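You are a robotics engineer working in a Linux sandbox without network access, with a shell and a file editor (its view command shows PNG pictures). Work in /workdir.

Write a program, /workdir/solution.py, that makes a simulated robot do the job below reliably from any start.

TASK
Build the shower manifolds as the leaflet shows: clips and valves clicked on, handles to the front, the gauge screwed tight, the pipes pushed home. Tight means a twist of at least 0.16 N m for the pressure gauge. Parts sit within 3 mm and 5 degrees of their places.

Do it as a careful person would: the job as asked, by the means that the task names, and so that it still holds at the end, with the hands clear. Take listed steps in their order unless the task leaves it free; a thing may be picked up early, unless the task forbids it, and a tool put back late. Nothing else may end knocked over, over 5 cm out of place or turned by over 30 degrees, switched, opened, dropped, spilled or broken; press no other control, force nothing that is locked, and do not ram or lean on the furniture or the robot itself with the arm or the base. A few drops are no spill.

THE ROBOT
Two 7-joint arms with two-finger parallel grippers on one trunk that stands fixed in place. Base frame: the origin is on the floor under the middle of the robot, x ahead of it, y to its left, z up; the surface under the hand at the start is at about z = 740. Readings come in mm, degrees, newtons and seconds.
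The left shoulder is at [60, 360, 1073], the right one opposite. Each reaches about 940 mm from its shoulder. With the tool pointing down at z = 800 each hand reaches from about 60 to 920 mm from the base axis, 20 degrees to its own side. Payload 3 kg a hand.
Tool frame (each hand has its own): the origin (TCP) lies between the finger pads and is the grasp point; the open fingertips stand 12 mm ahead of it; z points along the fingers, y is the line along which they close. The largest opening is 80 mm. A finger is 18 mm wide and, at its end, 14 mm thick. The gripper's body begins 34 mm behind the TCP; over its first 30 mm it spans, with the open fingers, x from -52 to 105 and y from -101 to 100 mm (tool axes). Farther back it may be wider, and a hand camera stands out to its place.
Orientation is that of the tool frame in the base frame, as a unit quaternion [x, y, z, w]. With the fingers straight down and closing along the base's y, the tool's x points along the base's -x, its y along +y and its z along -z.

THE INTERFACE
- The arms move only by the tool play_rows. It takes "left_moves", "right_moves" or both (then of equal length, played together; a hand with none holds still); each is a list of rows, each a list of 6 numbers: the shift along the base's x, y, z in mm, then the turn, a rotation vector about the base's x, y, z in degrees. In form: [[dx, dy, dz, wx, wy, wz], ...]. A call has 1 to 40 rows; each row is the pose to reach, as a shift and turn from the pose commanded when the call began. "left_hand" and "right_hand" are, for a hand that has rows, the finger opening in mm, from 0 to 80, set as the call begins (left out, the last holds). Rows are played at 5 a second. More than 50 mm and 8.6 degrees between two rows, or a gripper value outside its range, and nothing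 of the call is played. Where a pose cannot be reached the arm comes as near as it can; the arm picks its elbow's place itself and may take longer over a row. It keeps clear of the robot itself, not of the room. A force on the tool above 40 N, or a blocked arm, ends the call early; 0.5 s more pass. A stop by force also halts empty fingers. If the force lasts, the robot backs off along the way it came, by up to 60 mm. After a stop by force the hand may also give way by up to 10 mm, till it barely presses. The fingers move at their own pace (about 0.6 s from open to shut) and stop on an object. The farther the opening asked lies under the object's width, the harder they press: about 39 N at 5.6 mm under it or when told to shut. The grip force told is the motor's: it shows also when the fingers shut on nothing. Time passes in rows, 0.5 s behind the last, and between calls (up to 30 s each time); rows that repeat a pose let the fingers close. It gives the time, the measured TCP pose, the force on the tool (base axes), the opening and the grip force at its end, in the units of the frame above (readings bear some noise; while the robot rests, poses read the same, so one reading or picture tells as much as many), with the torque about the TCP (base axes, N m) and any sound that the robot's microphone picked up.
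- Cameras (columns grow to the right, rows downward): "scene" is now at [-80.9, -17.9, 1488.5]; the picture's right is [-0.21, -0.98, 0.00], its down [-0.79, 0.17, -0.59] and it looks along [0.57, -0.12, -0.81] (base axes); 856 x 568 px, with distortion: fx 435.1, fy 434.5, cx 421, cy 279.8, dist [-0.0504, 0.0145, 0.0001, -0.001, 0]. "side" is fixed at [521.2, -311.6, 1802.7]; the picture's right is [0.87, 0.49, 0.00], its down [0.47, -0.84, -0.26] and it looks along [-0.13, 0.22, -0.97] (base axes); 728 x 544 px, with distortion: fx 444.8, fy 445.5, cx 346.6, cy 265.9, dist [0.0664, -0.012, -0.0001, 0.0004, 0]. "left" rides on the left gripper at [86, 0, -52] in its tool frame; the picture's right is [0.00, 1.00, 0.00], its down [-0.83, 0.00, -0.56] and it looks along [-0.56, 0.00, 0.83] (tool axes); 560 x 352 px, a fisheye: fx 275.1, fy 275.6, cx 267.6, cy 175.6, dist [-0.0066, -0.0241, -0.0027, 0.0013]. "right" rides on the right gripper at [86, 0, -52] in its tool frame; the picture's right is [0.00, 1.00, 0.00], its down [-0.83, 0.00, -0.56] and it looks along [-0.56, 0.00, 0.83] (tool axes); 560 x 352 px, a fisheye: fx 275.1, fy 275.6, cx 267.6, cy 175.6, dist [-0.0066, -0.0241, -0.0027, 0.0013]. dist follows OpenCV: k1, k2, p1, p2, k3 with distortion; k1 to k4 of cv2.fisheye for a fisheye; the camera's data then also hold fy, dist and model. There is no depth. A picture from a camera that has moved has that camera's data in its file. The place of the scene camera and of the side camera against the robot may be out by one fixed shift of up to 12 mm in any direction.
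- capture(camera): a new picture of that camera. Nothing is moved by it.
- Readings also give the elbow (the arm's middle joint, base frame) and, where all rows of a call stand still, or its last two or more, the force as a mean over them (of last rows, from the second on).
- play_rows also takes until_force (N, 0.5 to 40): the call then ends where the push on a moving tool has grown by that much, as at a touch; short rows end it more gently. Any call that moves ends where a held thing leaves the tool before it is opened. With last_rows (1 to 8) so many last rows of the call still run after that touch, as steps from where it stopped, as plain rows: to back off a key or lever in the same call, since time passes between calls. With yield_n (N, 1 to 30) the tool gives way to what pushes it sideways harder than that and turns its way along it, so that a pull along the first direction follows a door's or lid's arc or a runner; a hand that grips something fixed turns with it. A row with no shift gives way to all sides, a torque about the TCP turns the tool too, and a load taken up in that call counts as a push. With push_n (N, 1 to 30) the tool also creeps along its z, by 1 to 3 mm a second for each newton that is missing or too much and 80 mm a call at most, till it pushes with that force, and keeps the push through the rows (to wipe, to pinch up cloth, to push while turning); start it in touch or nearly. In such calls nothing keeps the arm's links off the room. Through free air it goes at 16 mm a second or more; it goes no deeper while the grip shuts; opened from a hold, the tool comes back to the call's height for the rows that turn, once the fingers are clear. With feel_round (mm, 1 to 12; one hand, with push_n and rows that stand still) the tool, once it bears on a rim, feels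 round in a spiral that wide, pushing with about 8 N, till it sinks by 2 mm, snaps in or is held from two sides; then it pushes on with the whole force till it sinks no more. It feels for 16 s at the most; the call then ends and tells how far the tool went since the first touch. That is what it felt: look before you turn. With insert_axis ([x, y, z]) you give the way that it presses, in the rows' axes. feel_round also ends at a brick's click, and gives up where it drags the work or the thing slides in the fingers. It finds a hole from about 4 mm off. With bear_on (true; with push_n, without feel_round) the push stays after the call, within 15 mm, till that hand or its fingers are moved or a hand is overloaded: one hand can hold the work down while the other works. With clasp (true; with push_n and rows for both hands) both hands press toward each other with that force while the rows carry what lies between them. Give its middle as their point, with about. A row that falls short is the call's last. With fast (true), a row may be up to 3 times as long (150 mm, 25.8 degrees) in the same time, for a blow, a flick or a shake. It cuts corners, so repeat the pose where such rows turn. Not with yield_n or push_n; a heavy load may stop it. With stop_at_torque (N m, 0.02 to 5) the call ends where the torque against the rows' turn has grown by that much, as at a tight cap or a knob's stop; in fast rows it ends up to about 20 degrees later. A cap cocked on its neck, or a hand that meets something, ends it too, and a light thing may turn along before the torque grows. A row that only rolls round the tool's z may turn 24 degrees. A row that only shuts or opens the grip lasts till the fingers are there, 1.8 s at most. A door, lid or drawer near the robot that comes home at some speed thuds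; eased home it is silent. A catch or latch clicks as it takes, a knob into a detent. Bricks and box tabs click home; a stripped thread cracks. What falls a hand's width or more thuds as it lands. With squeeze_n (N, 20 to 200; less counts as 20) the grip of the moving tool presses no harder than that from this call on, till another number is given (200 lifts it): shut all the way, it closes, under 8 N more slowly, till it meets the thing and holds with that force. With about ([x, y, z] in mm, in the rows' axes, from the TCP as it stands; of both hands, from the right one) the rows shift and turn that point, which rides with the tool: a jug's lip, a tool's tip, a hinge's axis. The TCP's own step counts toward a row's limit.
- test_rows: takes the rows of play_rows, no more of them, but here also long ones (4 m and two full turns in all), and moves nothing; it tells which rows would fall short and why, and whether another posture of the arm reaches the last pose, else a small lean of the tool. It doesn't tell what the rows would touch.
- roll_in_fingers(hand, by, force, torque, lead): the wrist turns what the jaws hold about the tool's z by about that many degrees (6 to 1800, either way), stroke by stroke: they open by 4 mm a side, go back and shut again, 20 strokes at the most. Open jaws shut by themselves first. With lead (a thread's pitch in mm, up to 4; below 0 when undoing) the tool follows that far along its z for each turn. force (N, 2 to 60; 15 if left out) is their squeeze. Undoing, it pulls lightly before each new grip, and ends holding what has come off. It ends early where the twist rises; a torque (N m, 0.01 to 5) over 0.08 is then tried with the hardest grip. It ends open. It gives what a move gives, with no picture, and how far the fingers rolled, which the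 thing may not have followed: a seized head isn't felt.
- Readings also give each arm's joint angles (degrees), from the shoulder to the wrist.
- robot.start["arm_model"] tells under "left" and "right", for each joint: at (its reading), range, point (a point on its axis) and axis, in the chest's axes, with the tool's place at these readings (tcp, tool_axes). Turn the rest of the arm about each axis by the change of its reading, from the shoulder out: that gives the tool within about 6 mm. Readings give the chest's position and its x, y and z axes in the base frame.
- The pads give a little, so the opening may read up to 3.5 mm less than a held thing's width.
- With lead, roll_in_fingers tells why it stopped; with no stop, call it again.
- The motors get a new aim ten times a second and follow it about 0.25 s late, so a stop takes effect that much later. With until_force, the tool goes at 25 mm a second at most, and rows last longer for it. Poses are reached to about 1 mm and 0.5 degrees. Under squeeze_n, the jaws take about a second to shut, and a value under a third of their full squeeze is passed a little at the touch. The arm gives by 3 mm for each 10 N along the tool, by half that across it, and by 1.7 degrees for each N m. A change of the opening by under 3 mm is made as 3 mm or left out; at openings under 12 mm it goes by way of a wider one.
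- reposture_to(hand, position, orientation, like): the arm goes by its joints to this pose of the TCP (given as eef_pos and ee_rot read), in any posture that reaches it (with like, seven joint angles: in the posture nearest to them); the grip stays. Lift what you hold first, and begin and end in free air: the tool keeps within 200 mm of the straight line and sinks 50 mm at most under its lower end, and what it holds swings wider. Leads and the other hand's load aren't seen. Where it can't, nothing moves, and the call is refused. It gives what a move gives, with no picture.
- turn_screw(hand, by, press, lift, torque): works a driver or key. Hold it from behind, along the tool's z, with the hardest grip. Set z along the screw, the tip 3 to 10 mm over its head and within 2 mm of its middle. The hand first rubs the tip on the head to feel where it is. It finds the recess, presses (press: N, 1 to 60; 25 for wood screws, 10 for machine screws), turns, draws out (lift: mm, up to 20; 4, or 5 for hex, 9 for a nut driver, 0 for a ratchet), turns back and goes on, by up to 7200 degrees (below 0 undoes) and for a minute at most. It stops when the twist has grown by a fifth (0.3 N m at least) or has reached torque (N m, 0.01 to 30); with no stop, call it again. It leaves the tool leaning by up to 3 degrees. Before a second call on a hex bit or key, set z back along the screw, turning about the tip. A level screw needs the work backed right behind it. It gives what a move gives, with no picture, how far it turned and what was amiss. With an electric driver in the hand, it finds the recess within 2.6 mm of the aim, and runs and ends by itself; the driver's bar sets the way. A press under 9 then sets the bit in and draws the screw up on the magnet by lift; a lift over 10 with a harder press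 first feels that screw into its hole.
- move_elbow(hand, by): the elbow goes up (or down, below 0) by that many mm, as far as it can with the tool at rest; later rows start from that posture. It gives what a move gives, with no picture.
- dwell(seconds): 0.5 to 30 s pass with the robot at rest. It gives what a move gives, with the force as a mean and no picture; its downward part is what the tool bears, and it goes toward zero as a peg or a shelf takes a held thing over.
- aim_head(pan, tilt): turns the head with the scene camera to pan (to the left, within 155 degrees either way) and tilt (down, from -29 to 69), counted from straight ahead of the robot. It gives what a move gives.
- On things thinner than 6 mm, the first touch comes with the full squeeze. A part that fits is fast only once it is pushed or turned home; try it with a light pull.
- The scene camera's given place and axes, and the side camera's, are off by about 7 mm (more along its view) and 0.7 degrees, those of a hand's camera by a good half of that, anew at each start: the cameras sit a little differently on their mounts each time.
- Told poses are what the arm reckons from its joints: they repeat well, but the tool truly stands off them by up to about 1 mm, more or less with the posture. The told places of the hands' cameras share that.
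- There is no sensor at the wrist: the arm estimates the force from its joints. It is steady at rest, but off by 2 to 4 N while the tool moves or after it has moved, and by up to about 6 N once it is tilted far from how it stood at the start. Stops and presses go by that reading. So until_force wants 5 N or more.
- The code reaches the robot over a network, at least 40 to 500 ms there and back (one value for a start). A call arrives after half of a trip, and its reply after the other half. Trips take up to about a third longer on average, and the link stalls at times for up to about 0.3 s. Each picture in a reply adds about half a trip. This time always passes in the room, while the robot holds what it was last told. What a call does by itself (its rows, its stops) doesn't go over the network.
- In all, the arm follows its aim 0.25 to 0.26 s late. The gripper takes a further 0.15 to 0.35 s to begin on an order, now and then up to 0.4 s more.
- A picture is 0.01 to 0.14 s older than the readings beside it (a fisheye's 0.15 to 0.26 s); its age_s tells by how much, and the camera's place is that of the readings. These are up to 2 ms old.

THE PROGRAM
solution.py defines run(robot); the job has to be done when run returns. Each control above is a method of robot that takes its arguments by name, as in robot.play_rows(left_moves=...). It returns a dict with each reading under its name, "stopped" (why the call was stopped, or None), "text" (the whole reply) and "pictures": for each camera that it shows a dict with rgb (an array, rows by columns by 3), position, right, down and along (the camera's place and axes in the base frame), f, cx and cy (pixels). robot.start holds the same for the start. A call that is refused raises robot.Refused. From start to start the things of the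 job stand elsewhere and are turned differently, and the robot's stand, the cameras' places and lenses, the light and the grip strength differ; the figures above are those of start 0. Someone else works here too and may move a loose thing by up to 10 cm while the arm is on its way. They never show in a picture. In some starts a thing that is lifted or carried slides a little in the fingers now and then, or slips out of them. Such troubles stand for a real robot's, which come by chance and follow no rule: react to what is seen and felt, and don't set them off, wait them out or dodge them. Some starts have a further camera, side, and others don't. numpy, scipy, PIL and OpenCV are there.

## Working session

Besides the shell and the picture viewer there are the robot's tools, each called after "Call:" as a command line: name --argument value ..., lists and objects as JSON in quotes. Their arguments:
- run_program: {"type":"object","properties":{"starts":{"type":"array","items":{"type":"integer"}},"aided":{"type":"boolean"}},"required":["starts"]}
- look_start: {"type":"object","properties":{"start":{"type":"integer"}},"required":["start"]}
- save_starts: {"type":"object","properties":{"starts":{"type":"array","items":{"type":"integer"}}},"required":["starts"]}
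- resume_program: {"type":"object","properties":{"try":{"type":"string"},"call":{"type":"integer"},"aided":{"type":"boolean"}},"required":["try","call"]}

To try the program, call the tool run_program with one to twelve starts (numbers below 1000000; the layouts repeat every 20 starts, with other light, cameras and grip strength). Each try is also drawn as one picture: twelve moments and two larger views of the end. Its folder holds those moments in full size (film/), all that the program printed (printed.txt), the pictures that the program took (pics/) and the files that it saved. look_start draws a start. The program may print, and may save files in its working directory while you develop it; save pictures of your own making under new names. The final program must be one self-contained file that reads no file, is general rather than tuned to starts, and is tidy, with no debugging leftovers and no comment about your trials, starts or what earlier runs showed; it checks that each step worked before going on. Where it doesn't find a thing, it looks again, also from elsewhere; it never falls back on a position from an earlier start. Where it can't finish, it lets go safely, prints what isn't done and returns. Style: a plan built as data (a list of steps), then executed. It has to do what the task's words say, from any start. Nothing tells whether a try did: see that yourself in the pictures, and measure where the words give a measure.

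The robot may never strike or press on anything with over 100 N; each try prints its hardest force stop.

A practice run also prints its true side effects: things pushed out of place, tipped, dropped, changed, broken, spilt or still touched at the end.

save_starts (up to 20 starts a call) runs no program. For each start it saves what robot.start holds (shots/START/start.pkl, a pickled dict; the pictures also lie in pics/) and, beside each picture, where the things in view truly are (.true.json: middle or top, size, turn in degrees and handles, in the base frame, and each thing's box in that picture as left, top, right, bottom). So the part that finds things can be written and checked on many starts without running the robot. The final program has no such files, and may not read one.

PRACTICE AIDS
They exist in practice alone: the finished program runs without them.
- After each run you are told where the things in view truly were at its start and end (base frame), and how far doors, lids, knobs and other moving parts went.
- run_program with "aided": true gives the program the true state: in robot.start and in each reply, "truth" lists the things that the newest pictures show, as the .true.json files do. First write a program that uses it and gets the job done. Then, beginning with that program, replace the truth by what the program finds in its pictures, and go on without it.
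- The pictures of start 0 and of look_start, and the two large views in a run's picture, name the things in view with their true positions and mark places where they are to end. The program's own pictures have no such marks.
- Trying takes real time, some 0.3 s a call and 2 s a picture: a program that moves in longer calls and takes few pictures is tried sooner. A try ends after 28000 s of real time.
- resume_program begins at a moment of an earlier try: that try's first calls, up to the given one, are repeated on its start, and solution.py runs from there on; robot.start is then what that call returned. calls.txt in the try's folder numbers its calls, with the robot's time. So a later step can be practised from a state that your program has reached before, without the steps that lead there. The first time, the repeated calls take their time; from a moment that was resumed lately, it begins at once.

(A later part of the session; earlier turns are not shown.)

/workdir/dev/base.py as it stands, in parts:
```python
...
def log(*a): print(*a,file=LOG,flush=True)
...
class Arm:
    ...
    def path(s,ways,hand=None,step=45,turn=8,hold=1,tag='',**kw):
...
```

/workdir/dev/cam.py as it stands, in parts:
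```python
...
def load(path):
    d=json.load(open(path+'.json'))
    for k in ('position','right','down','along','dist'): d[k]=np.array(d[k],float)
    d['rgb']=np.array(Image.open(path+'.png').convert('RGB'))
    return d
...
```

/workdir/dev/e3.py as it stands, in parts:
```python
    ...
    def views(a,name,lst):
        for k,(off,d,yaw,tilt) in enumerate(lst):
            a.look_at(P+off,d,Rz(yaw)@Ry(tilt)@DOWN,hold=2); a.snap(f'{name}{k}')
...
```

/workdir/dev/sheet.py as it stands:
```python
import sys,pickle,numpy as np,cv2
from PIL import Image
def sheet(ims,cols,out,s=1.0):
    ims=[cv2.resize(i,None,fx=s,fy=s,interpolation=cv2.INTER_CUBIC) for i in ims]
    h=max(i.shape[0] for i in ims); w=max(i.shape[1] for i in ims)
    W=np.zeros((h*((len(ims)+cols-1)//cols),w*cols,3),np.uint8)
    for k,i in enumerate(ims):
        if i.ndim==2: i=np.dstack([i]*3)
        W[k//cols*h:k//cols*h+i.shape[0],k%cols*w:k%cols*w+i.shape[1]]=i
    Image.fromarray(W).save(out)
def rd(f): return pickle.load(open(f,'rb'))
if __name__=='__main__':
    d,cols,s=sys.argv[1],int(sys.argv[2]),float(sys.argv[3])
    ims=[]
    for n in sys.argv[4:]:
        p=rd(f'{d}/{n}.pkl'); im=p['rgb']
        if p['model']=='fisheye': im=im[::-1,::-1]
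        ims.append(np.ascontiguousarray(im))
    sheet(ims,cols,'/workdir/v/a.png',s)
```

View /workdir/v/a.png

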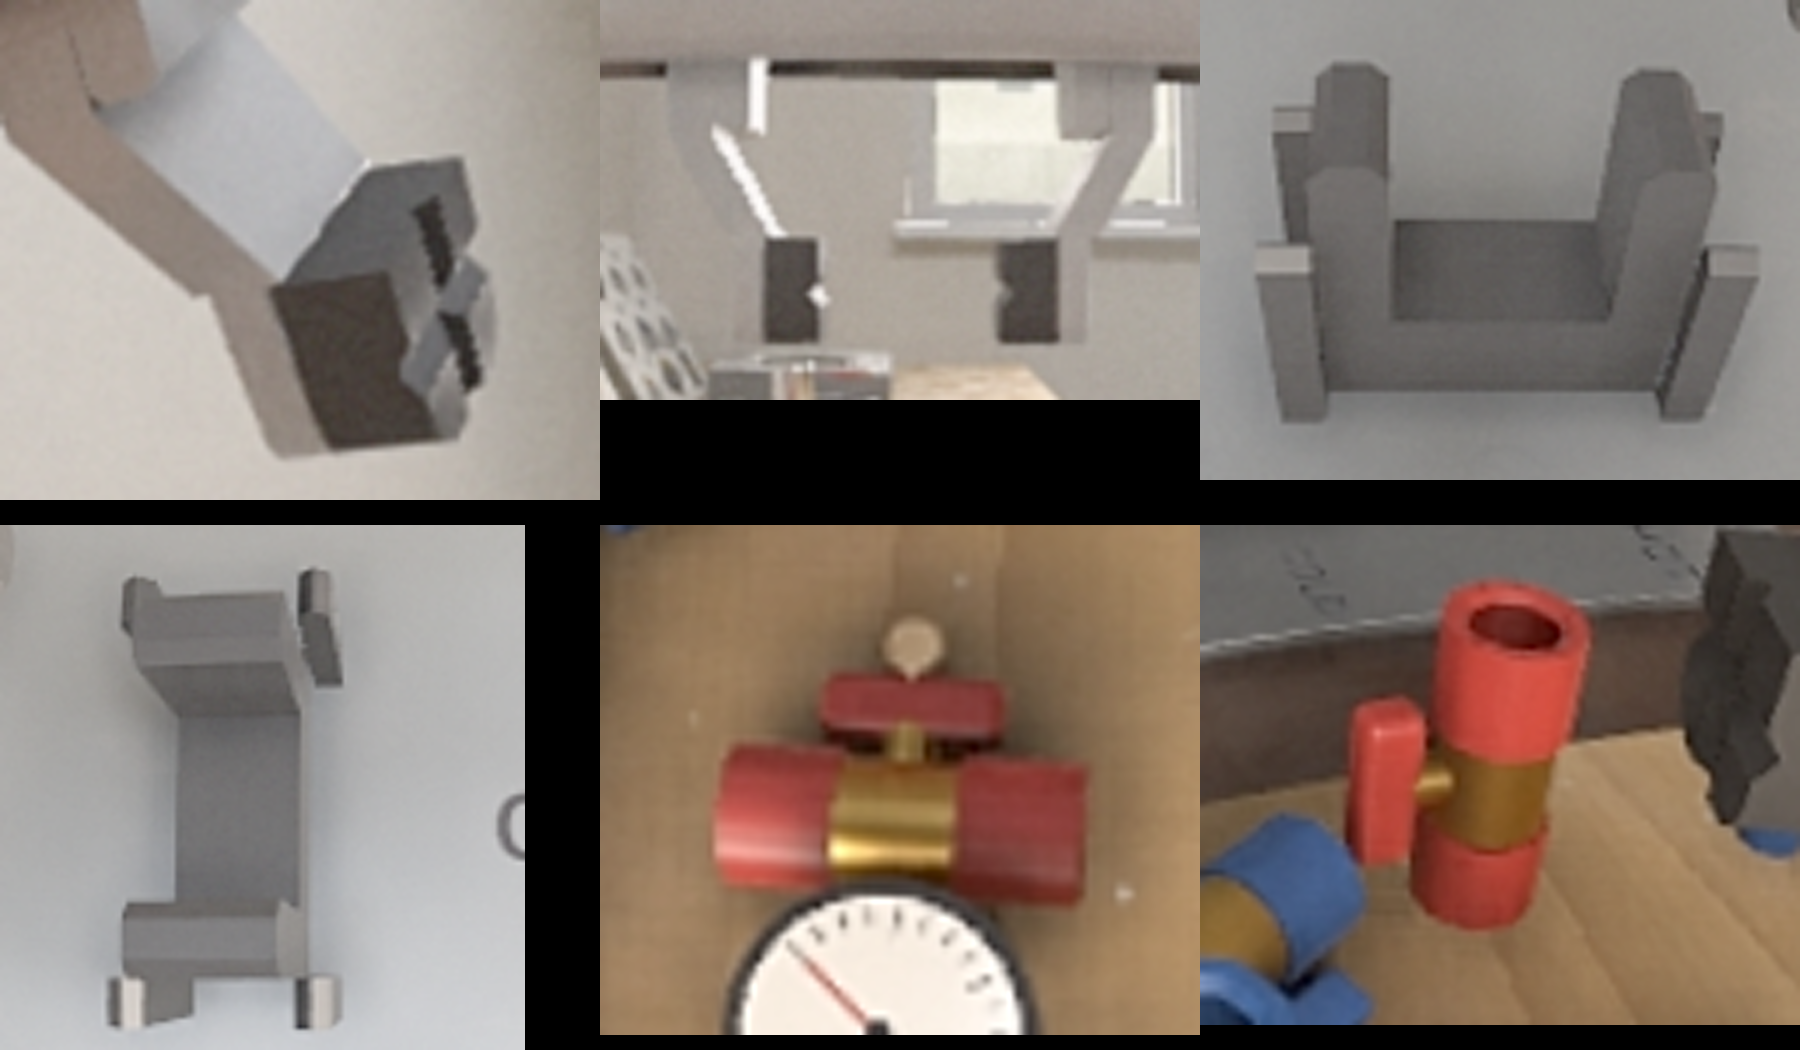

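```bash
cd /workdir; mkdir -p src; cat > src/a_geom.py <<'EOF'
import cv2
import numpy as np
from scipy import ndimage
from scipy.spatial.transform import Rotation

# ---------------------------------------------------------------- poses

EX, EY, EZ = np.eye(3)
DOWN = np.diag([-1.0, 1.0, -1.0])


def vec(*values):
    return np.array(values, float)


def unit(v):
    return v / (np.linalg.norm(v, axis=-1, keepdims=True) + 1e-12)


def turn(rotvec):
    """Rotation matrix of a rotation vector in degrees."""
    return cv2.Rodrigues(np.radians(np.asarray(rotvec, float)))[0]


def rotvec(R):
    return Rotation.from_matrix(R).as_rotvec(degrees=True)


def angle(u, v):
    return float(np.degrees(np.arccos(np.clip(unit(u) @ unit(v), -1, 1))))


def heading(v):
    return float(np.degrees(np.arctan2(v[1], v[0])))


def wrap(a, period=360.0):
    return (a + period / 2) % period - period / 2


class Pose:
    """A rigid placement: a local point p lies at R p + t."""

    def __init__(self, t=(0, 0, 0), R=None):
        self.t = np.array(t, float)
        self.R = np.eye(3) if R is None else np.array(R, float)

    def __matmul__(self, other):
        return Pose(self(other.t), self.R @ other.R)

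    def __call__(self, points):
        return np.asarray(points, float) @ self.R.T + self.t

    def inv(self):
        return Pose(-self.t @ self.R, self.R.T)

    def shifted(self, d):
        return Pose(self.t + d, self.R)

    def nudged(self, x):
        """Shifted by x[:3] and turned by x[3:6] about its own origin, in the outer axes."""
        return Pose(self.t + x[:3], turn(x[3:6]) @ self.R)

    def gap(self, other):
        """Distance in mm and angle in degrees to another pose."""
        return float(np.linalg.norm(self.t - other.t)), float(np.linalg.norm(rotvec(self.R @ other.R.T)))


def level(t, yaw):
    return Pose(t, turn(yaw * EZ))


# ---------------------------------------------------------------- shapes

class Solid:
    """A box, or a cylinder along its own z, with half sizes and a colour."""

    def __init__(self, is_round, colour, pose, half):
        self.round, self.colour, self.pose, self.half = is_round, colour, pose, np.array(half, float)

    def at(self, pose):
        return Solid(self.round, self.colour, pose @ self.pose, self.half)

    def hit(self, origin, rays):
        """Distance along each ray to the solid, inf where it misses."""
        o = (origin - self.pose.t) @ self.pose.R / self.half
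        d = rays @ self.pose.R / self.half
        d = np.where(np.abs(d) < 1e-9, 1e-9, d)
        a, b = (-1 - o) / d, (1 - o) / d
        near, far = np.minimum(a, b), np.maximum(a, b)
        if self.round:
            qa = d[:, 0] ** 2 + d[:, 1] ** 2
            qb = d[:, :2] @ o[:2]
            disc = qb * qb - qa * (o[:2] @ o[:2] - 1)
            root = np.sqrt(np.maximum(disc, 0))
            near = np.where(disc > 0, np.maximum((-qb - root) / qa, near[:, 2]), np.inf)
            far = np.minimum((-qb + root) / qa, far[:, 2])
        else:
            near, far = near.max(1), far.min(1)
        return np.where((near <= far) & (near > 0), near, np.inf)

    def distance(self, points):
        """Signed distance of points from the surface."""
        q = np.abs((points - self.pose.t) @ self.pose.R)
        if self.round:
            q = np.stack([np.hypot(q[..., 0], q[..., 1]), q[..., 2]], -1) - self.half[1:]
        else:
            q = q - self.half
        return np.linalg.norm(np.maximum(q, 0), axis=-1) + np.minimum(q.max(-1), 0)

    def edges(self, eye, step):
        """Points (in units of the half sizes) and tangents of the lines that may show from eye."""
        def spread(half):
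            n = int(np.clip(round(2 * half / step), 1, 40))
            return (np.arange(n) + 0.5) * 2 / n - 1

        points, tangents = [], []
        if self.round:
            a = np.pi * spread(np.pi * self.half[0])
            for z in (-1, 1):
                points.append(np.stack([np.cos(a), np.sin(a), 0 * a + z], 1))
                tangents.append(np.stack([-np.sin(a), np.cos(a), 0 * a], 1))
            e = (eye - self.pose.t) @ self.pose.R
            ratio = self.half[0] / (np.hypot(e[0], e[1]) + 1e-9)
            z = spread(self.half[2])
            for side in (-1, 1) if ratio < 0.9 else ():
                b = np.arctan2(e[1], e[0]) + side * np.arccos(ratio)
                points.append(np.stack([0 * z + np.cos(b), 0 * z + np.sin(b), z], 1))
                tangents.append(np.tile(EZ, (len(z), 1)))
        else:
            for k in range(3):
                s = spread(self.half[k])
                for u, v in ((-1, -1), (-1, 1), (1, -1), (1, 1)):
                    points.append(np.roll(np.stack([s, 0 * s + u, 0 * s + v], 1), k, 1))
                    tangents.append(np.tile(np.eye(3)[k], (len(s), 1)))
        return np.vstack(points), np.vstack(tangents) @ self.pose.R.T


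def box(colour, xs, ys, zs):
    lo, hi = np.sort([xs, ys, zs], 1).T
    return Solid(False, colour, Pose((lo + hi) / 2), (hi - lo) / 2)


def rod(colour, radius, span, axis=2, at=(0, 0, 0)):
    direction = np.eye(3)[axis]
    pose = Pose(vec(*at) + direction * np.mean(span), np.roll(np.eye(3), 2 - axis, 1))
    return Solid(True, colour, pose, (radius, radius, abs(span[1] - span[0]) / 2))


def placed(solids, pose):
    return [s.at(pose) for s in solids]


def cast(solids, origin, rays):
    """For each ray the distance to the nearest solid and its index (-1: none)."""
    depth, index = np.full(len(rays), np.inf), np.full(len(rays), -1)
    for i, s in enumerate(solids):
        to = s.pose.t - origin
        reach = to @ to - s.half @ s.half
        pick = np.flatnonzero(rays @ to > np.sqrt(reach)) if reach > 0 else np.arange(len(rays))
        if len(pick):
            d = s.hit(origin, rays[pick])
            nearer = d < depth[pick]
            depth[pick[nearer]], index[pick[nearer]] = d[nearer], i
    return depth, index


EOF
cat > src/c_vision.py <<'EOF'
# ---------------------------------------------------------------- pictures

class View:
    """A picture with its camera's pose (x right, y down, z along)."""

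    def __init__(self, picture, mount=None):
        self.picture = picture
        self.rgb = np.asarray(picture["rgb"], np.float32)
        self.fisheye = picture.get("model") == "fisheye"
        self.focal = vec(picture["f"], picture.get("fy", picture["f"]))
        self.centre = vec(picture["cx"], picture["cy"])
        self.k = np.concatenate([np.asarray(picture.get("dist", []), float), np.zeros(5)])
        axes = np.array([picture["right"], picture["down"], picture["along"]], float).T
        self.told = Pose(picture["position"], Rotation.from_matrix(axes).as_matrix())
        self.pose = self.told if mount is None else self.told @ mount
        self.tool, self.opening, self.blockers = None, None, []

    def _bend(self, s):
        k = self.k
        if self.fisheye:
            return 1 + s * (k[0] + s * (k[1] + s * (k[2] + s * k[3])))
        return 1 + s * (k[0] + s * (k[1] + s * k[4]))

    def project(self, points, pose=None):
        c = (pose or self.pose).inv()(points)
        r = np.hypot(c[..., 0], c[..., 1]) + 1e-9
        a = np.minimum(np.arctan2(r, c[..., 2]), 1.35 if self.fisheye else 1.0)
        a = a if self.fisheye else np.tan(a)
        return self.centre + self.focal * c[..., :2] * (a * self._bend(a * a) / r)[..., None]

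    def rays(self, pixels):
        q = (np.asarray(pixels, float) - self.centre) / self.focal
        r = np.linalg.norm(q, axis=-1) + 1e-9
        a = r
        for _ in range(8):
            a = r / self._bend(np.minimum(a * a, 2.0))
        a = a if self.fisheye else np.arctan(a)
        return np.concatenate([q * (np.sin(a) / r)[..., None], np.cos(a)[..., None]], -1) @ self.pose.R.T

    def inside(self, pixels, margin=4):
        size = vec(self.rgb.shape[1], self.rgb.shape[0])
        ok = ((pixels > margin) & (pixels < size - 1 - margin)).all(-1)
        if self.fisheye:
            ok &= np.linalg.norm((pixels - self.centre) / self.focal, axis=-1) < 0.93
        return ok

    def sample(self, pixels, image=None):
        image = self.rgb if image is None else image
        flat = np.asarray(pixels, np.float32).reshape(-1, 2)
        grid = np.resize(flat, (len(flat) // 1000 + 1, 1000, 2))
        out = cv2.remap(image, grid, None, cv2.INTER_LINEAR, borderMode=cv2.BORDER_REPLICATE)
        return out.reshape((-1,) + image.shape[2:])[:len(flat)].reshape(pixels.shape[:-1] + image.shape[2:])


def likeness(colour, rgb):
    """Grows by about one from the usual surroundings to a thing of this colour."""
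    r, g, b = rgb[..., 0], rgb[..., 1], rgb[..., 2]
    if colour == "red":
        return np.clip(((r - g - np.maximum(g - b, 0)) / (r + g + 12) - 0.12) / 0.2, 0, 1)
    if colour == "blue":
        return np.clip(((b - r) / (b + r + 12) - 0.14) / 0.16, 0, 1)
    if colour == "copper":
        return (r - g) / (r + g + 12) / 0.13
    if colour == "brass":
        return (r + g - 2 * b) / (r + g + 2 * b + 24) / 0.25
    if colour in ("white", "grey"):
        return np.log(b + 10) / 0.4
    return -np.log(r + g + b + 30) / 0.45


RANK = {"hole": 9, "red": 8, "blue": 8, "black": 7, "white": 6, "copper": 5, "grey": 3, "brass": 2}


def outline(view, solids, others, pose, step=3.5):
    """The visible colour borders of the solids: (solid, point on it, pixel, outward normal, colour inside)."""
    parts = []
    for i, s in enumerate(solids):
        if s.colour in RANK:
            u, tangent = s.edges(pose.t, step * np.linalg.norm(s.pose.t - pose.t) / view.focal[0])
            parts.append((np.full(len(u), i), u, s.pose(u * s.half), tangent))
    index, u, points, tangent = (np.concatenate(column) for column in zip(*parts))
    pixels = view.project(points, pose)
    along = view.project(points + 0.2 * tangent, pose) - pixels
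    normal = unit(along)[:, ::-1] * vec(1, -1)
    offsets = vec(-2.2, -0.25, 0.25, 2.2)
    rays = view.rays(pixels[:, None] + offsets[:, None] * normal[:, None]) @ view.pose.R @ pose.R.T
    everything = solids + others
    depth, hit = (a.reshape(-1, 4) for a in cast(everything, pose.t, rays.reshape(-1, 3)))
    colours = np.array([s.colour for s in everything] + [""])[hit]
    rank = np.array([RANK.get(s.colour, 0) for s in everything] + [0])[hit]
    distance = np.linalg.norm(points - pose.t, axis=1)
    keep = view.inside(pixels) & (colours[:, 1] != colours[:, 2])
    keep &= (colours[:, 0] == colours[:, 1]) & (colours[:, 2] == colours[:, 3]) & (colours != "unseen").all(1)
    keep &= ((hit[:, 1] == index) | (hit[:, 2] == index)) & (depth[:, 1:3].min(1) > distance - 4)
    keep &= ~((hit >= len(solids)) & (depth < distance[:, None] - 4)).any(1)
    flip = rank[:, 2] > rank[:, 1]
    normal[flip] *= -1
    inner = np.where(flip, colours[:, 2], colours[:, 1])
    return index[keep], u[keep], pixels[keep], normal[keep], inner[keep]


def find_borders(view, pixels, normal, inner, span):
    """How far along each normal the border truly lies, and how clearly it shows."""
    t = np.arange(-span - 2.5, span + 2.51, 0.5)
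    line = pixels[:, None] + t[:, None] * normal[:, None]
    side = normal[:, None, ::-1] * vec(1, -1)
    profile = (view.sample(line - side) + view.sample(line) + view.sample(line + side)) / 3
    like = np.zeros(profile.shape[:2])
    for colour in set(inner):
        like[inner == colour] = likeness(colour, profile[inner == colour])
    step = np.clip(like[:, 2:-8] - like[:, 8:-2], 0, 1)
    slope = np.linalg.norm(profile[:, 4:-6] - profile[:, 6:-4], axis=2)
    best = np.argmax(step * np.sqrt(slope) * np.exp(-0.5 * (t[5:-5] / span) ** 2), 1)
    rows = np.arange(len(pixels))
    window = profile[rows[:, None], best[:, None] + np.arange(11)]
    change = window[:, :3].mean(1) - window[:, -3:].mean(1)
    fall = np.maximum(((window[:, :-1] - window[:, 1:]) * unit(change)[:, None]).sum(2), 0)
    fall = np.maximum(fall - 0.3 * fall.max(1, keepdims=True), 0)
    offset = t[5:-5][best] + fall @ (np.arange(10) * 0.5 - 2.25) / (fall.sum(1) + 1e-6)
    return offset, np.clip(step[rows, best] * 2 - 0.3, 0, 1) * np.clip(np.linalg.norm(change, axis=1) / 25, 0, 1)


def fit(model, sigma, views, others=(), spans=(8, 5, 3, 2, 2), noise=0.6):
    """Fits parameters x (near zero, by sigma) so that the borders of model(x) meet those in the views.

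    model(x) gives for each view the camera's pose and the solids. Returns x, the share of the
    borders that were met, their number and the uncertainty of x.
    """
    sigma = np.asarray(sigma, float)
    free = np.flatnonzero(sigma > 0)
    x, share, count, spread = np.zeros(len(sigma)), 0.0, 0, sigma.copy()
    for span in spans:
        marks = []
        for view, (pose, solids) in zip(views, model(x)):
            index, u, pixels, normal, inner = outline(view, solids, list(others) + view.blockers, pose)
            offset, weight = find_borders(view, pixels, normal, inner, span) if len(u) else (u[:, 0], u[:, 0])
            marks.append((index, u, pixels + offset[:, None] * normal, normal, weight))
        weight = np.concatenate([m[4] for m in marks])
        if len(weight) < 8:
            return x, 0.0, 0, sigma

        def misses(y):
            out = []
            for view, (pose, solids), (index, u, target, normal, _) in zip(views, model(y), marks):
                axes = np.array([s.pose.R * s.half for s in solids])[index]
                points = np.einsum("nij,nj->ni", axes, u) + np.array([s.pose.t for s in solids])[index]
                out.append(((view.project(points, pose) - target) * normal).sum(1))
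            return np.concatenate(out)

        first = misses(x)
        J = np.stack([(misses(x + 0.02 * np.eye(len(x))[k]) - first) / 0.02 for k in free], 1)
        dx, r = np.zeros(len(free)), first
        for scale in np.geomspace(span, max(0.6, span / 5), 6):
            w = weight / (1 + (r / scale) ** 2) ** 2 / (3 * noise ** 2)
            H = J.T @ (J * w[:, None]) + np.diag(sigma[free] ** -2)
            dx = -np.linalg.solve(H, J.T @ (w * first) + x[free] / sigma[free] ** 2)
            r = first + J @ dx
        x[free] += dx
        spread[free] = np.sqrt(np.diag(np.linalg.inv(H)))
        share, count = float(np.mean((np.abs(r) < 1.1) & (weight > 0.25))), len(r)
    return x, share, count, spread


EOF
cat > dev/dv.py <<'EOF'
import glob,pickle,sys,os
for _f in sorted(glob.glob('/workdir/src/[a-d]_*.py')): exec(compile(open(_f).read(),_f,'exec'))
sys.path.insert(0,'/workdir/dev')
from sheet import sheet,rd
np.set_printoptions(precision=2,suppress=True,linewidth=170)
def ld(run,name,mount=None):
    p=rd(f'/workdir/runs/{run}/{name}.pkl'); v=View(p,mount); v.tool=Pose(p['tcp'],p['R']); v.opening=p['open']; v.truth=p.get('truth'); return v
def overlay(v,solids,others=(),s=3,pose=None,crop=True,g=0.8,pad=15,size=None):
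    pose=pose or v.pose
    idx,u,px,n,inner=outline(v,solids,list(others)+v.blockers,pose,step=2.5)
    im=(255*(v.rgb/255)**g).astype(np.uint8)
    x0,y0,x1,y1=0,0,im.shape[1],im.shape[0]
    if crop and len(px):
        x0,y0=np.maximum(px.min(0)-pad,0).astype(int); x1,y1=(px.max(0)+pad).astype(int)
    im=im[y0:y1,x0:x1]
    if size: s=min(size/im.shape[0],size/im.shape[1])
    im=cv2.resize(im,None,fx=s,fy=s,interpolation=cv2.INTER_CUBIC)
    for q in px: cv2.circle(im,tuple((((q-[x0,y0])+0.5)*s*16-8).astype(int)),18,(0,255,0),-1,cv2.LINE_AA,4)
    return np.ascontiguousarray(im[::-1,::-1]) if v.fisheye else im
def onz(v,uv,z):
    d=v.rays(np.array(uv,float)); return v.pose.t+d*((z-v.pose.t[2])/d[...,2])[...,None]
def ortho(v,x0,x1,y0,y1,z,s=1.0):
    X,Y=np.meshgrid(np.arange(x1,x0,-1/s),np.arange(y1,y0,-1/s),indexing='ij')
    return v.sample(v.project(np.stack([X,Y,np.full_like(X,z)],-1))).astype(np.uint8)
EOF
cd dev; python3 -c "
from dv import *
v=ld('004_start7','rp0'); print(v.tool.inv()(v.pose.t))
sheet([ortho(v,320,570,-310,70,744,2)],1,'../v/a.png')
"
```

```text
[ 87.35  -0.08 -51.22]
```

View /workdir/v/a.png

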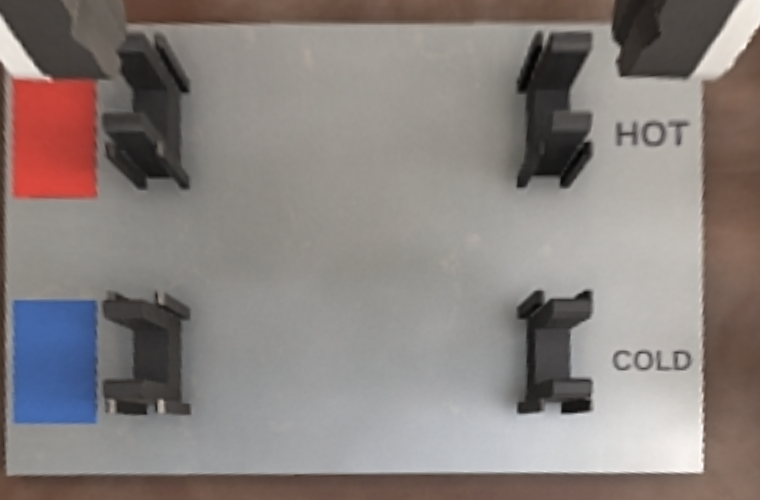

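```bash
cd /workdir/dev; cat > fitplate.py <<'EOF'
from dv import *
import time
D0=dict(hx=110,hy=170,p0=125,p1=165,px=30,row=55,cy=95,wi=13,wo=21,wy=8,wh=32,bh=10,g0=21,g1=26,gy0=9,gy1=13,gh=22,oy=0,ox=0)
def plate(d):
    S=[box('grey',(-d['hx']+d['ox'],d['hx']+d['ox']),(-d['hy']+d['oy'],d['hy']+d['oy']),(-.5,0)),box('unseen',(-d['hx']+d['ox']+.1,d['hx']+d['ox']-.1),(-d['hy']+d['oy']+.1,d['hy']+d['oy']-.1),(-4,-.5))]
    for c,s in (('red',1),('blue',-1)):
        S.append(box(c,(s*d['row']-d['px'],s*d['row']+d['px']),(d['p0'],d['p1']),(0,0.05)))
        for y in (-d['cy'],d['cy']):
            C=[box('black',(-d['wi'],d['wi']),(-d['wy'],d['wy']),(0,d['bh']))]
            for a in (-1,1):
                C.append(box('black',(a*d['wi'],a*d['wo']),(-d['wy'],d['wy']),(0,d['wh'])))
                for b in (-1,1): C.append(box('black',(a*d['g0'],a*d['g1']),(b*d['gy0'],b*d['gy1']),(0,d['gh'])))
            S+=placed(C,Pose((s*d['row'],y,0)))
    return S
def fing(v):
    S=[]
    for s in (-1,1):
        o=v.opening/2
        S+=[box('unseen',(-11,11),(s*(o-2),s*(o+16)),(-12,13)),box('unseen',(-11,11),(s*(o+2),s*(o+27)),(-40,-12))]
    S.append(box('unseen',(-22,22),(-101,101),(-100,-33)))
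    return placed(S,v.tool)
if __name__=='__main__':
  for run,pre,n,P in (('004_start7','rp',10,(446,-107,744)),('004_start15','rp',10,None),('004_start7','lp',7,(446,-107,744))):
    V=[ld(run,f'{pre}{k}') for k in range(n)]
    for v in V: v.blockers=fing(v)
    v=V[0]; m=likeness('blue',v.rgb)>0.5; lab,nn=ndimage.label(m)
    ys,xs=np.nonzero(m); Q=onz(v,np.stack([xs,ys],1),744); 
    c=[t for t in v.truth if t['name']=='cold manifold'][0]; yaw=c['yaw']; g=np.array([c['centre'][0]-55,c['centre'][1]-165,744])
    Q=Q[np.linalg.norm(Q-g,axis=1)<50]; base=level(Q.mean(0),yaw)@Pose((55,-145,0))
    keys=list(D0); d=dict(D0); mount=Pose(); jit=np.zeros((n,3))
    for stage,(sd,sj,spans) in enumerate(((0,0,(14,10,7,5)),(1.5,0,(5,4,3)),(1.5,0.4,(3,2,2)))):
        def model(x):
            dd={k:d[k]+x[12+i] for i,k in enumerate(keys)}; S=placed(plate(dd),base.nudged(x[:6])); M=mount.nudged(x[6:12]); J=x[12+len(keys):].reshape(-1,3)
            return [((v.told@M).shifted(J[i]),S) for i,v in enumerate(V)]
        t0=time.time()
        x,share,cnt,sp=fit(model,[9,9,3,.2,.2,2]+[4,4,4,.5,.5,.5]+[sd]*len(keys)+[sj]*(3*n),V,spans=spans)
        base=base.nudged(x[:6]); mount=mount.nudged(x[6:12]); d={k:d[k]+x[12+i] for i,k in enumerate(keys)}; J=x[12+len(keys):].reshape(-1,3)
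        print(run,pre,stage,round(share,2),cnt,base.t,rotvec(base.R),'mount',mount.t,rotvec(mount.R),round(time.time()-t0,1))
    print({k:round(float(a),2) for k,a in d.items()}); print(J.T)
    c=V[0].tool.inv()@V[0].told@mount; print('cam in tool',c.t)
    pickle.dump((mount.t,mount.R,base.t,base.R),open(f'cal_{run}_{pre[0]}.pkl','wb'))
    if run=='004_start7' and pre=='rp':
        S=placed(plate(d),base); sheet([overlay(V[k],S,pose=(V[k].told@mount).shifted(J[k]),s=1.6,crop=False,g=.6) for k in (0,6,7,9)],2,'../v/a.png')
EOF
python3 fitplate.py
```

```text
004_start7 rp 0 0.59 5372 [ 449.19 -107.68  746.84] [-0.44  0.17 -0.04] mount [-4.01  3.49  4.81] [-0.04  0.31  0.21] 1.0
004_start7 rp 1 0.96 5465 [ 449.09 -109.57  746.8 ] [ 0.08 -0.02  0.01] mount [-2.77  3.78  5.29] [-0.01  0.04  0.13] 0.8
004_start7 rp 2 0.96 5467 [ 449.08 -109.61  746.8 ] [ 0.09 -0.03  0.02] mount [-2.8   3.7   5.34] [-0.03  0.04  0.13] 1.0
{'hx': 109.54, 'hy': 169.65, 'p0': 124.87, 'p1': 165.5, 'px': 30.08, 'row': 55.02, 'cy': 92.03, 'wi': 12.63, 'wo': 20.37, 'wy': 8.08, 'wh': 37.11, 'bh': 13.81, 'g0': 20.47, 'g1': 25.99, 'gy0': 8.57, 'gy1': 12.42, 'gh': 28.52, 'oy': -0.24, 'ox': -0.18}
[[ 0.04 -0.09  0.04 -0.01 -0.2   0.06  0.02  0.19 -0.08  0.03]
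 [ 0.01 -0.   -0.16 -0.02  0.02  0.07  0.07  0.1  -0.12  0.02]
 [-0.12  0.14  0.04  0.11  0.03  0.08 -0.14 -0.09 -0.18  0.12]]
cam in tool [ 81.28  -2.87 -48.88]
004_start15 rp 0 0.59 5028 [550.7  -58.66 747.12] [-0.32 -0.02 -0.16] mount [-3.47 -5.18  7.18] [-0.14  0.31 -0.05] 0.9
004_start15 rp 1 0.96 5116 [550.69 -60.43 746.42] [ 0.08 -0.1  -0.09] mount [-2.51 -5.09  8.44] [-0.12  0.09 -0.09] 0.8
004_start15 rp 2 0.97 5113 [550.63 -60.42 746.55] [ 0.1  -0.13 -0.02] mount [-2.53 -5.12  8.37] [-0.15  0.1  -0.16] 1.0
{'hx': 109.7, 'hy': 169.9, 'p0': 124.99, 'p1': 165.42, 'px': 30.04, 'row': 55.06, 'cy': 92.04, 'wi': 12.71, 'wo': 20.34, 'wy': 8.01, 'wh': 37.03, 'bh': 13.75, 'g0': 20.53, 'g1': 25.95, 'gy0': 8.68, 'gy1': 12.3, 'gh': 28.45, 'oy': -0.18, 'ox': -0.22}
[[-0.19  0.1  -0.13 -0.13 -0.2  -0.02  0.2   0.19  0.03  0.15]
 [ 0.02 -0.02 -0.04  0.01  0.09  0.09 -0.06  0.07 -0.24  0.09]
 [-0.16  0.16  0.02  0.02  0.11  0.1   0.01 -0.25 -0.15  0.14]]
cam in tool [ 86.05  -3.15 -41.26]
004_start7 lp 0 0.66 5218 [ 451.58 -108.75  748.21] [0.07 0.19 0.3 ] mount [-5.75  5.48  4.14] [-0.26 -0.08 -0.17] 0.7
004_start7 lp 1 0.92 5297 [ 451.2  -108.88  747.71] [ 0.1  -0.04  0.16] mount [-5.95  5.49  4.69] [-0.2  -0.06 -0.08] 0.6
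004_start7 lp 2 0.93 5290 [ 451.34 -108.91  747.66] [ 0.09 -0.05  0.22] mount [-6.04  5.64  4.71] [-0.18 -0.03 -0.14] 0.7
{'hx': 109.58, 'hy': 169.9, 'p0': 125.0, 'p1': 165.36, 'px': 30.18, 'row': 55.04, 'cy': 92.15, 'wi': 12.66, 'wo': 20.37, 'wy': 8.13, 'wh': 36.9, 'bh': 13.64, 'g0': 20.45, 'g1': 25.98, 'gy0': 8.52, 'gy1': 12.44, 'gh': 28.61, 'oy': -0.04, 'ox': -0.18}
[[ 0.1  -0.17 -0.06  0.2  -0.01  0.05 -0.11]
 [ 0.   -0.15  0.05  0.22 -0.11  0.1  -0.11]
 [-0.09 -0.1   0.04  0.24 -0.07 -0.06  0.03]]
cam in tool [ 78.62  -4.91 -51.5 ]
```

View /workdir/v/a.png

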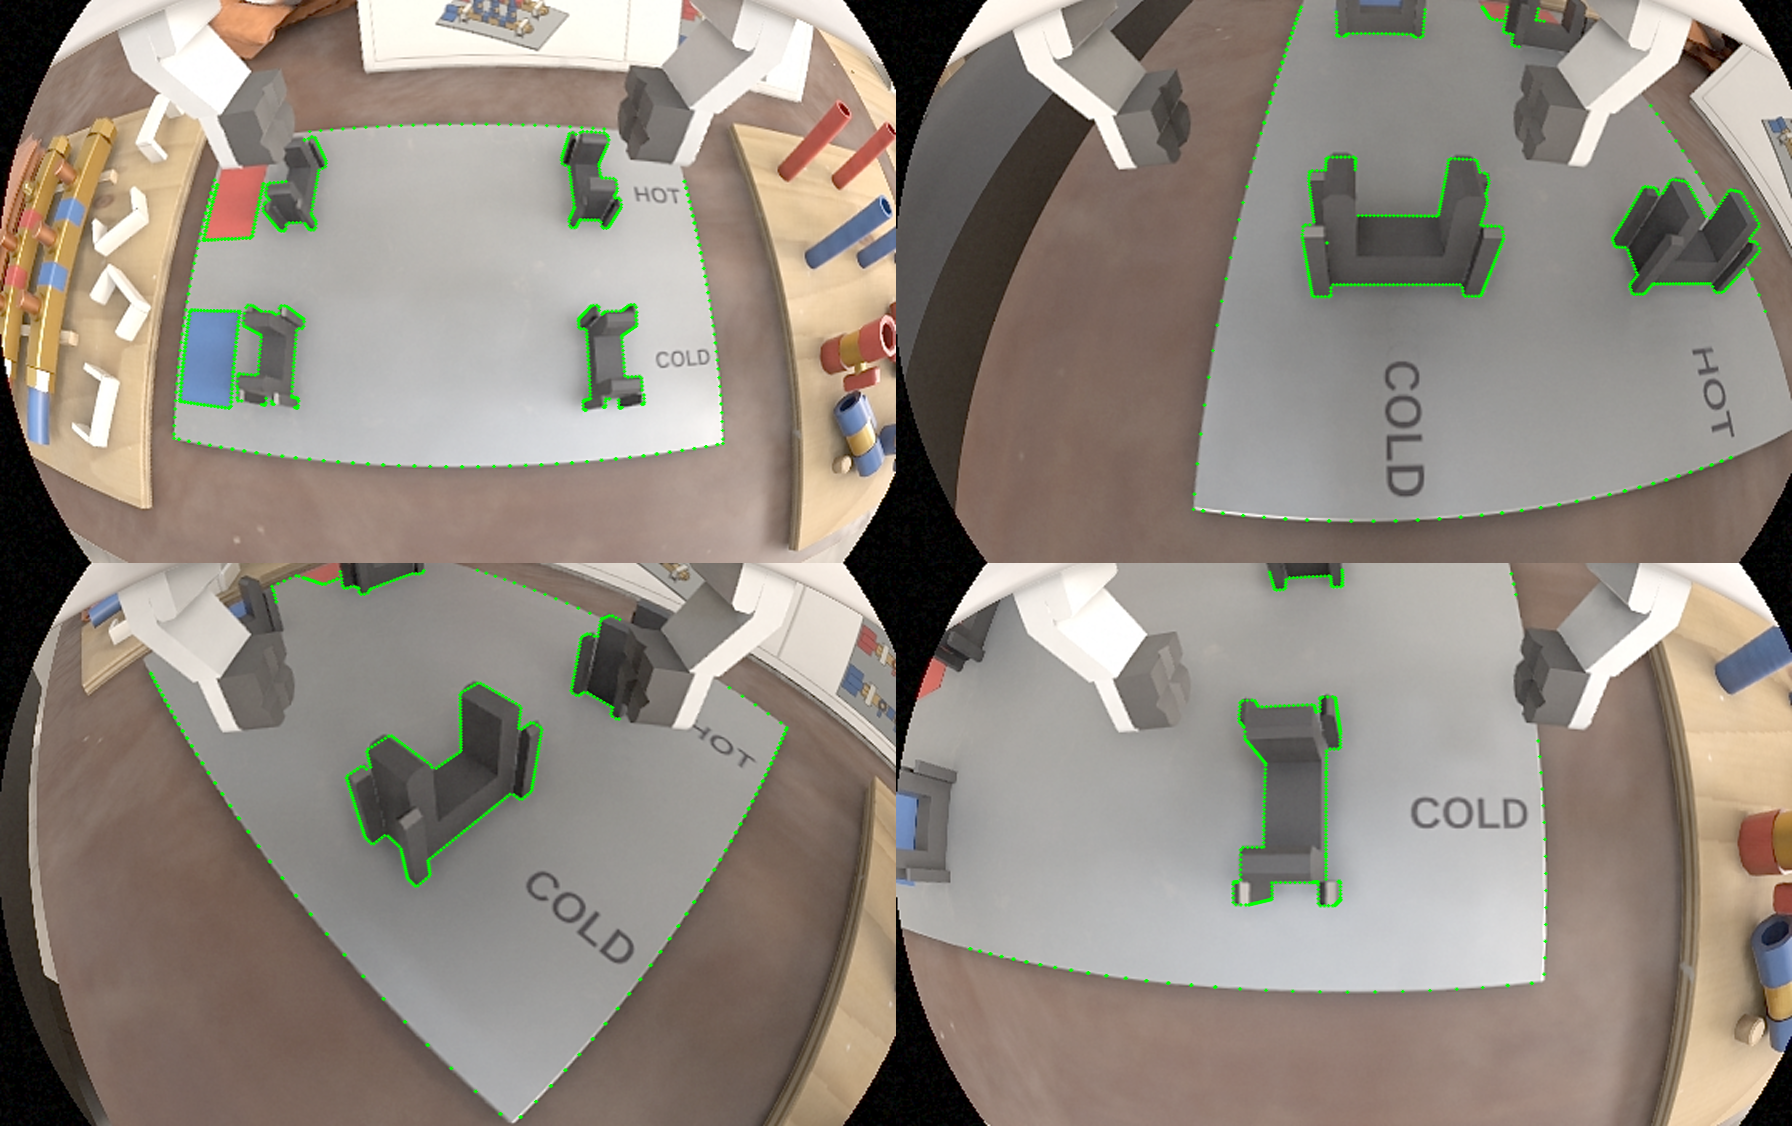

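```bash
cd /workdir/dev; cat > fitfing.py <<'EOF'
from dv import *
D0=dict(x1=9,x0=-9,yo=9,z0=-8,z1=10,yf=14,dy=0,yi=0.6)
def fingers(d,o):
    S=[]
    for s in (-1,1):
        Y=lambda a,b:(s*(o/2+a)+d['dy'],s*(o/2+b)+d['dy'])
        S+=[box('black',(d['x0'],d['x1']),Y(d['yi'],d['yo']),(d['z0'],d['z1'])),box('white',(d['x0'],d['x1']),Y(d['yo'],d['yf']),(d['z0'],d['z1'])),
            box('unseen',(-10,8),Y(-1,1.5),(-6,11)),box('unseen',(-10,10),Y(10.5,30),(-40,-7))]
    return S
ims=[]
for run,pre,n in (('004_start7','rp',10),('004_start15','rp',10),('004_start7','lp',7)):
    c=pickle.load(open(f'cal_{run}_{pre[0]}.pkl','rb')); mount=Pose(c[0],c[1])
    V=[ld(run,f'{pre}{k}',mount) for k in range(n)]
    print([v.opening for v in V]); print(np.array([(v.tool.inv()@v.told).t for v in V]).T)
    keys=list(D0)
    def model(x):
        d={k:D0[k]+x[i] for i,k in enumerate(keys)}
        return [(v.pose,placed(fingers(d,80),v.tool)) for v in V]
    x,share,cnt,sp=fit(model,[0.01,2,1,2,2,1,2,.5],V)
    d={k:D0[k]+x[i] for i,k in enumerate(keys)}; print(share,cnt,{k:round(float(a),2) for k,a in d.items()},sp)
    ims.append(overlay(V[1],model(x)[1][1],s=4,g=.6))
sheet(ims,1,'../v/a.png')
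EOF
python3 fitfing.py
```

```text
[80.0, 80.0, 80.0, 80.0, 80.0, 80.0, 80.0, 80.0, 80.0, 80.0]
[[ 87.35  87.4   86.99  86.35  86.23  87.06  86.37  86.87  87.5   86.83]
 [ -0.08   0.1    0.76   1.05   1.02  -0.31   0.78   0.39   0.1   -0.08]
 [-51.22 -50.9  -51.01 -51.25 -51.28 -51.04 -51.08 -51.33 -51.4  -50.54]]
0.5866666666666667 1500 {'x1': 9.0, 'x0': -9.83, 'yo': 9.43, 'z0': -4.5, 'z1': 10.23, 'yf': 14.34, 'dy': 0.74, 'yi': 0.6} [0.01 0.23 0.05 0.06 0.07 0.06 0.03 0.5 ]
[80.0, 80.0, 80.0, 80.0, 80.0, 80.0, 80.0, 80.0, 80.0, 80.0]
[[ 86.54  87.21  87.09  87.08  86.73  85.72  87.01  87.56  86.9   86.71]
 [ -0.64  -0.58   0.17   0.62   0.59  -0.89   0.52  -0.05  -0.63  -0.86]
 [-51.07 -51.02 -51.15 -51.27 -50.99 -51.26 -51.09 -51.17 -51.2  -50.36]]
0.5829048843187661 1556 {'x1': 9.0, 'x0': -10.39, 'yo': 9.83, 'z0': -4.02, 'z1': 10.76, 'yf': 14.92, 'dy': 0.11, 'yi': -0.23} [0.01 0.28 0.04 0.05 0.06 0.06 0.03 0.2 ]
[80.0, 80.0, 80.0, 80.0, 80.0, 80.0, 80.0]
[[ 85.93  85.78  86.93  87.23  87.63  85.45  87.29]
 [  1.14   0.84   1.19   0.59   0.92   0.41   0.52]
 [-52.21 -51.7  -51.67 -51.74 -51.47 -51.65 -52.44]]
0.4910891089108911 1010 {'x1': 9.0, 'x0': -10.28, 'yo': 9.13, 'z0': -5.64, 'z1': 9.2, 'yf': 13.8, 'dy': 1.27, 'yi': 0.6} [0.01 0.28 0.07 0.09 0.12 0.09 0.05 0.5 ]
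```

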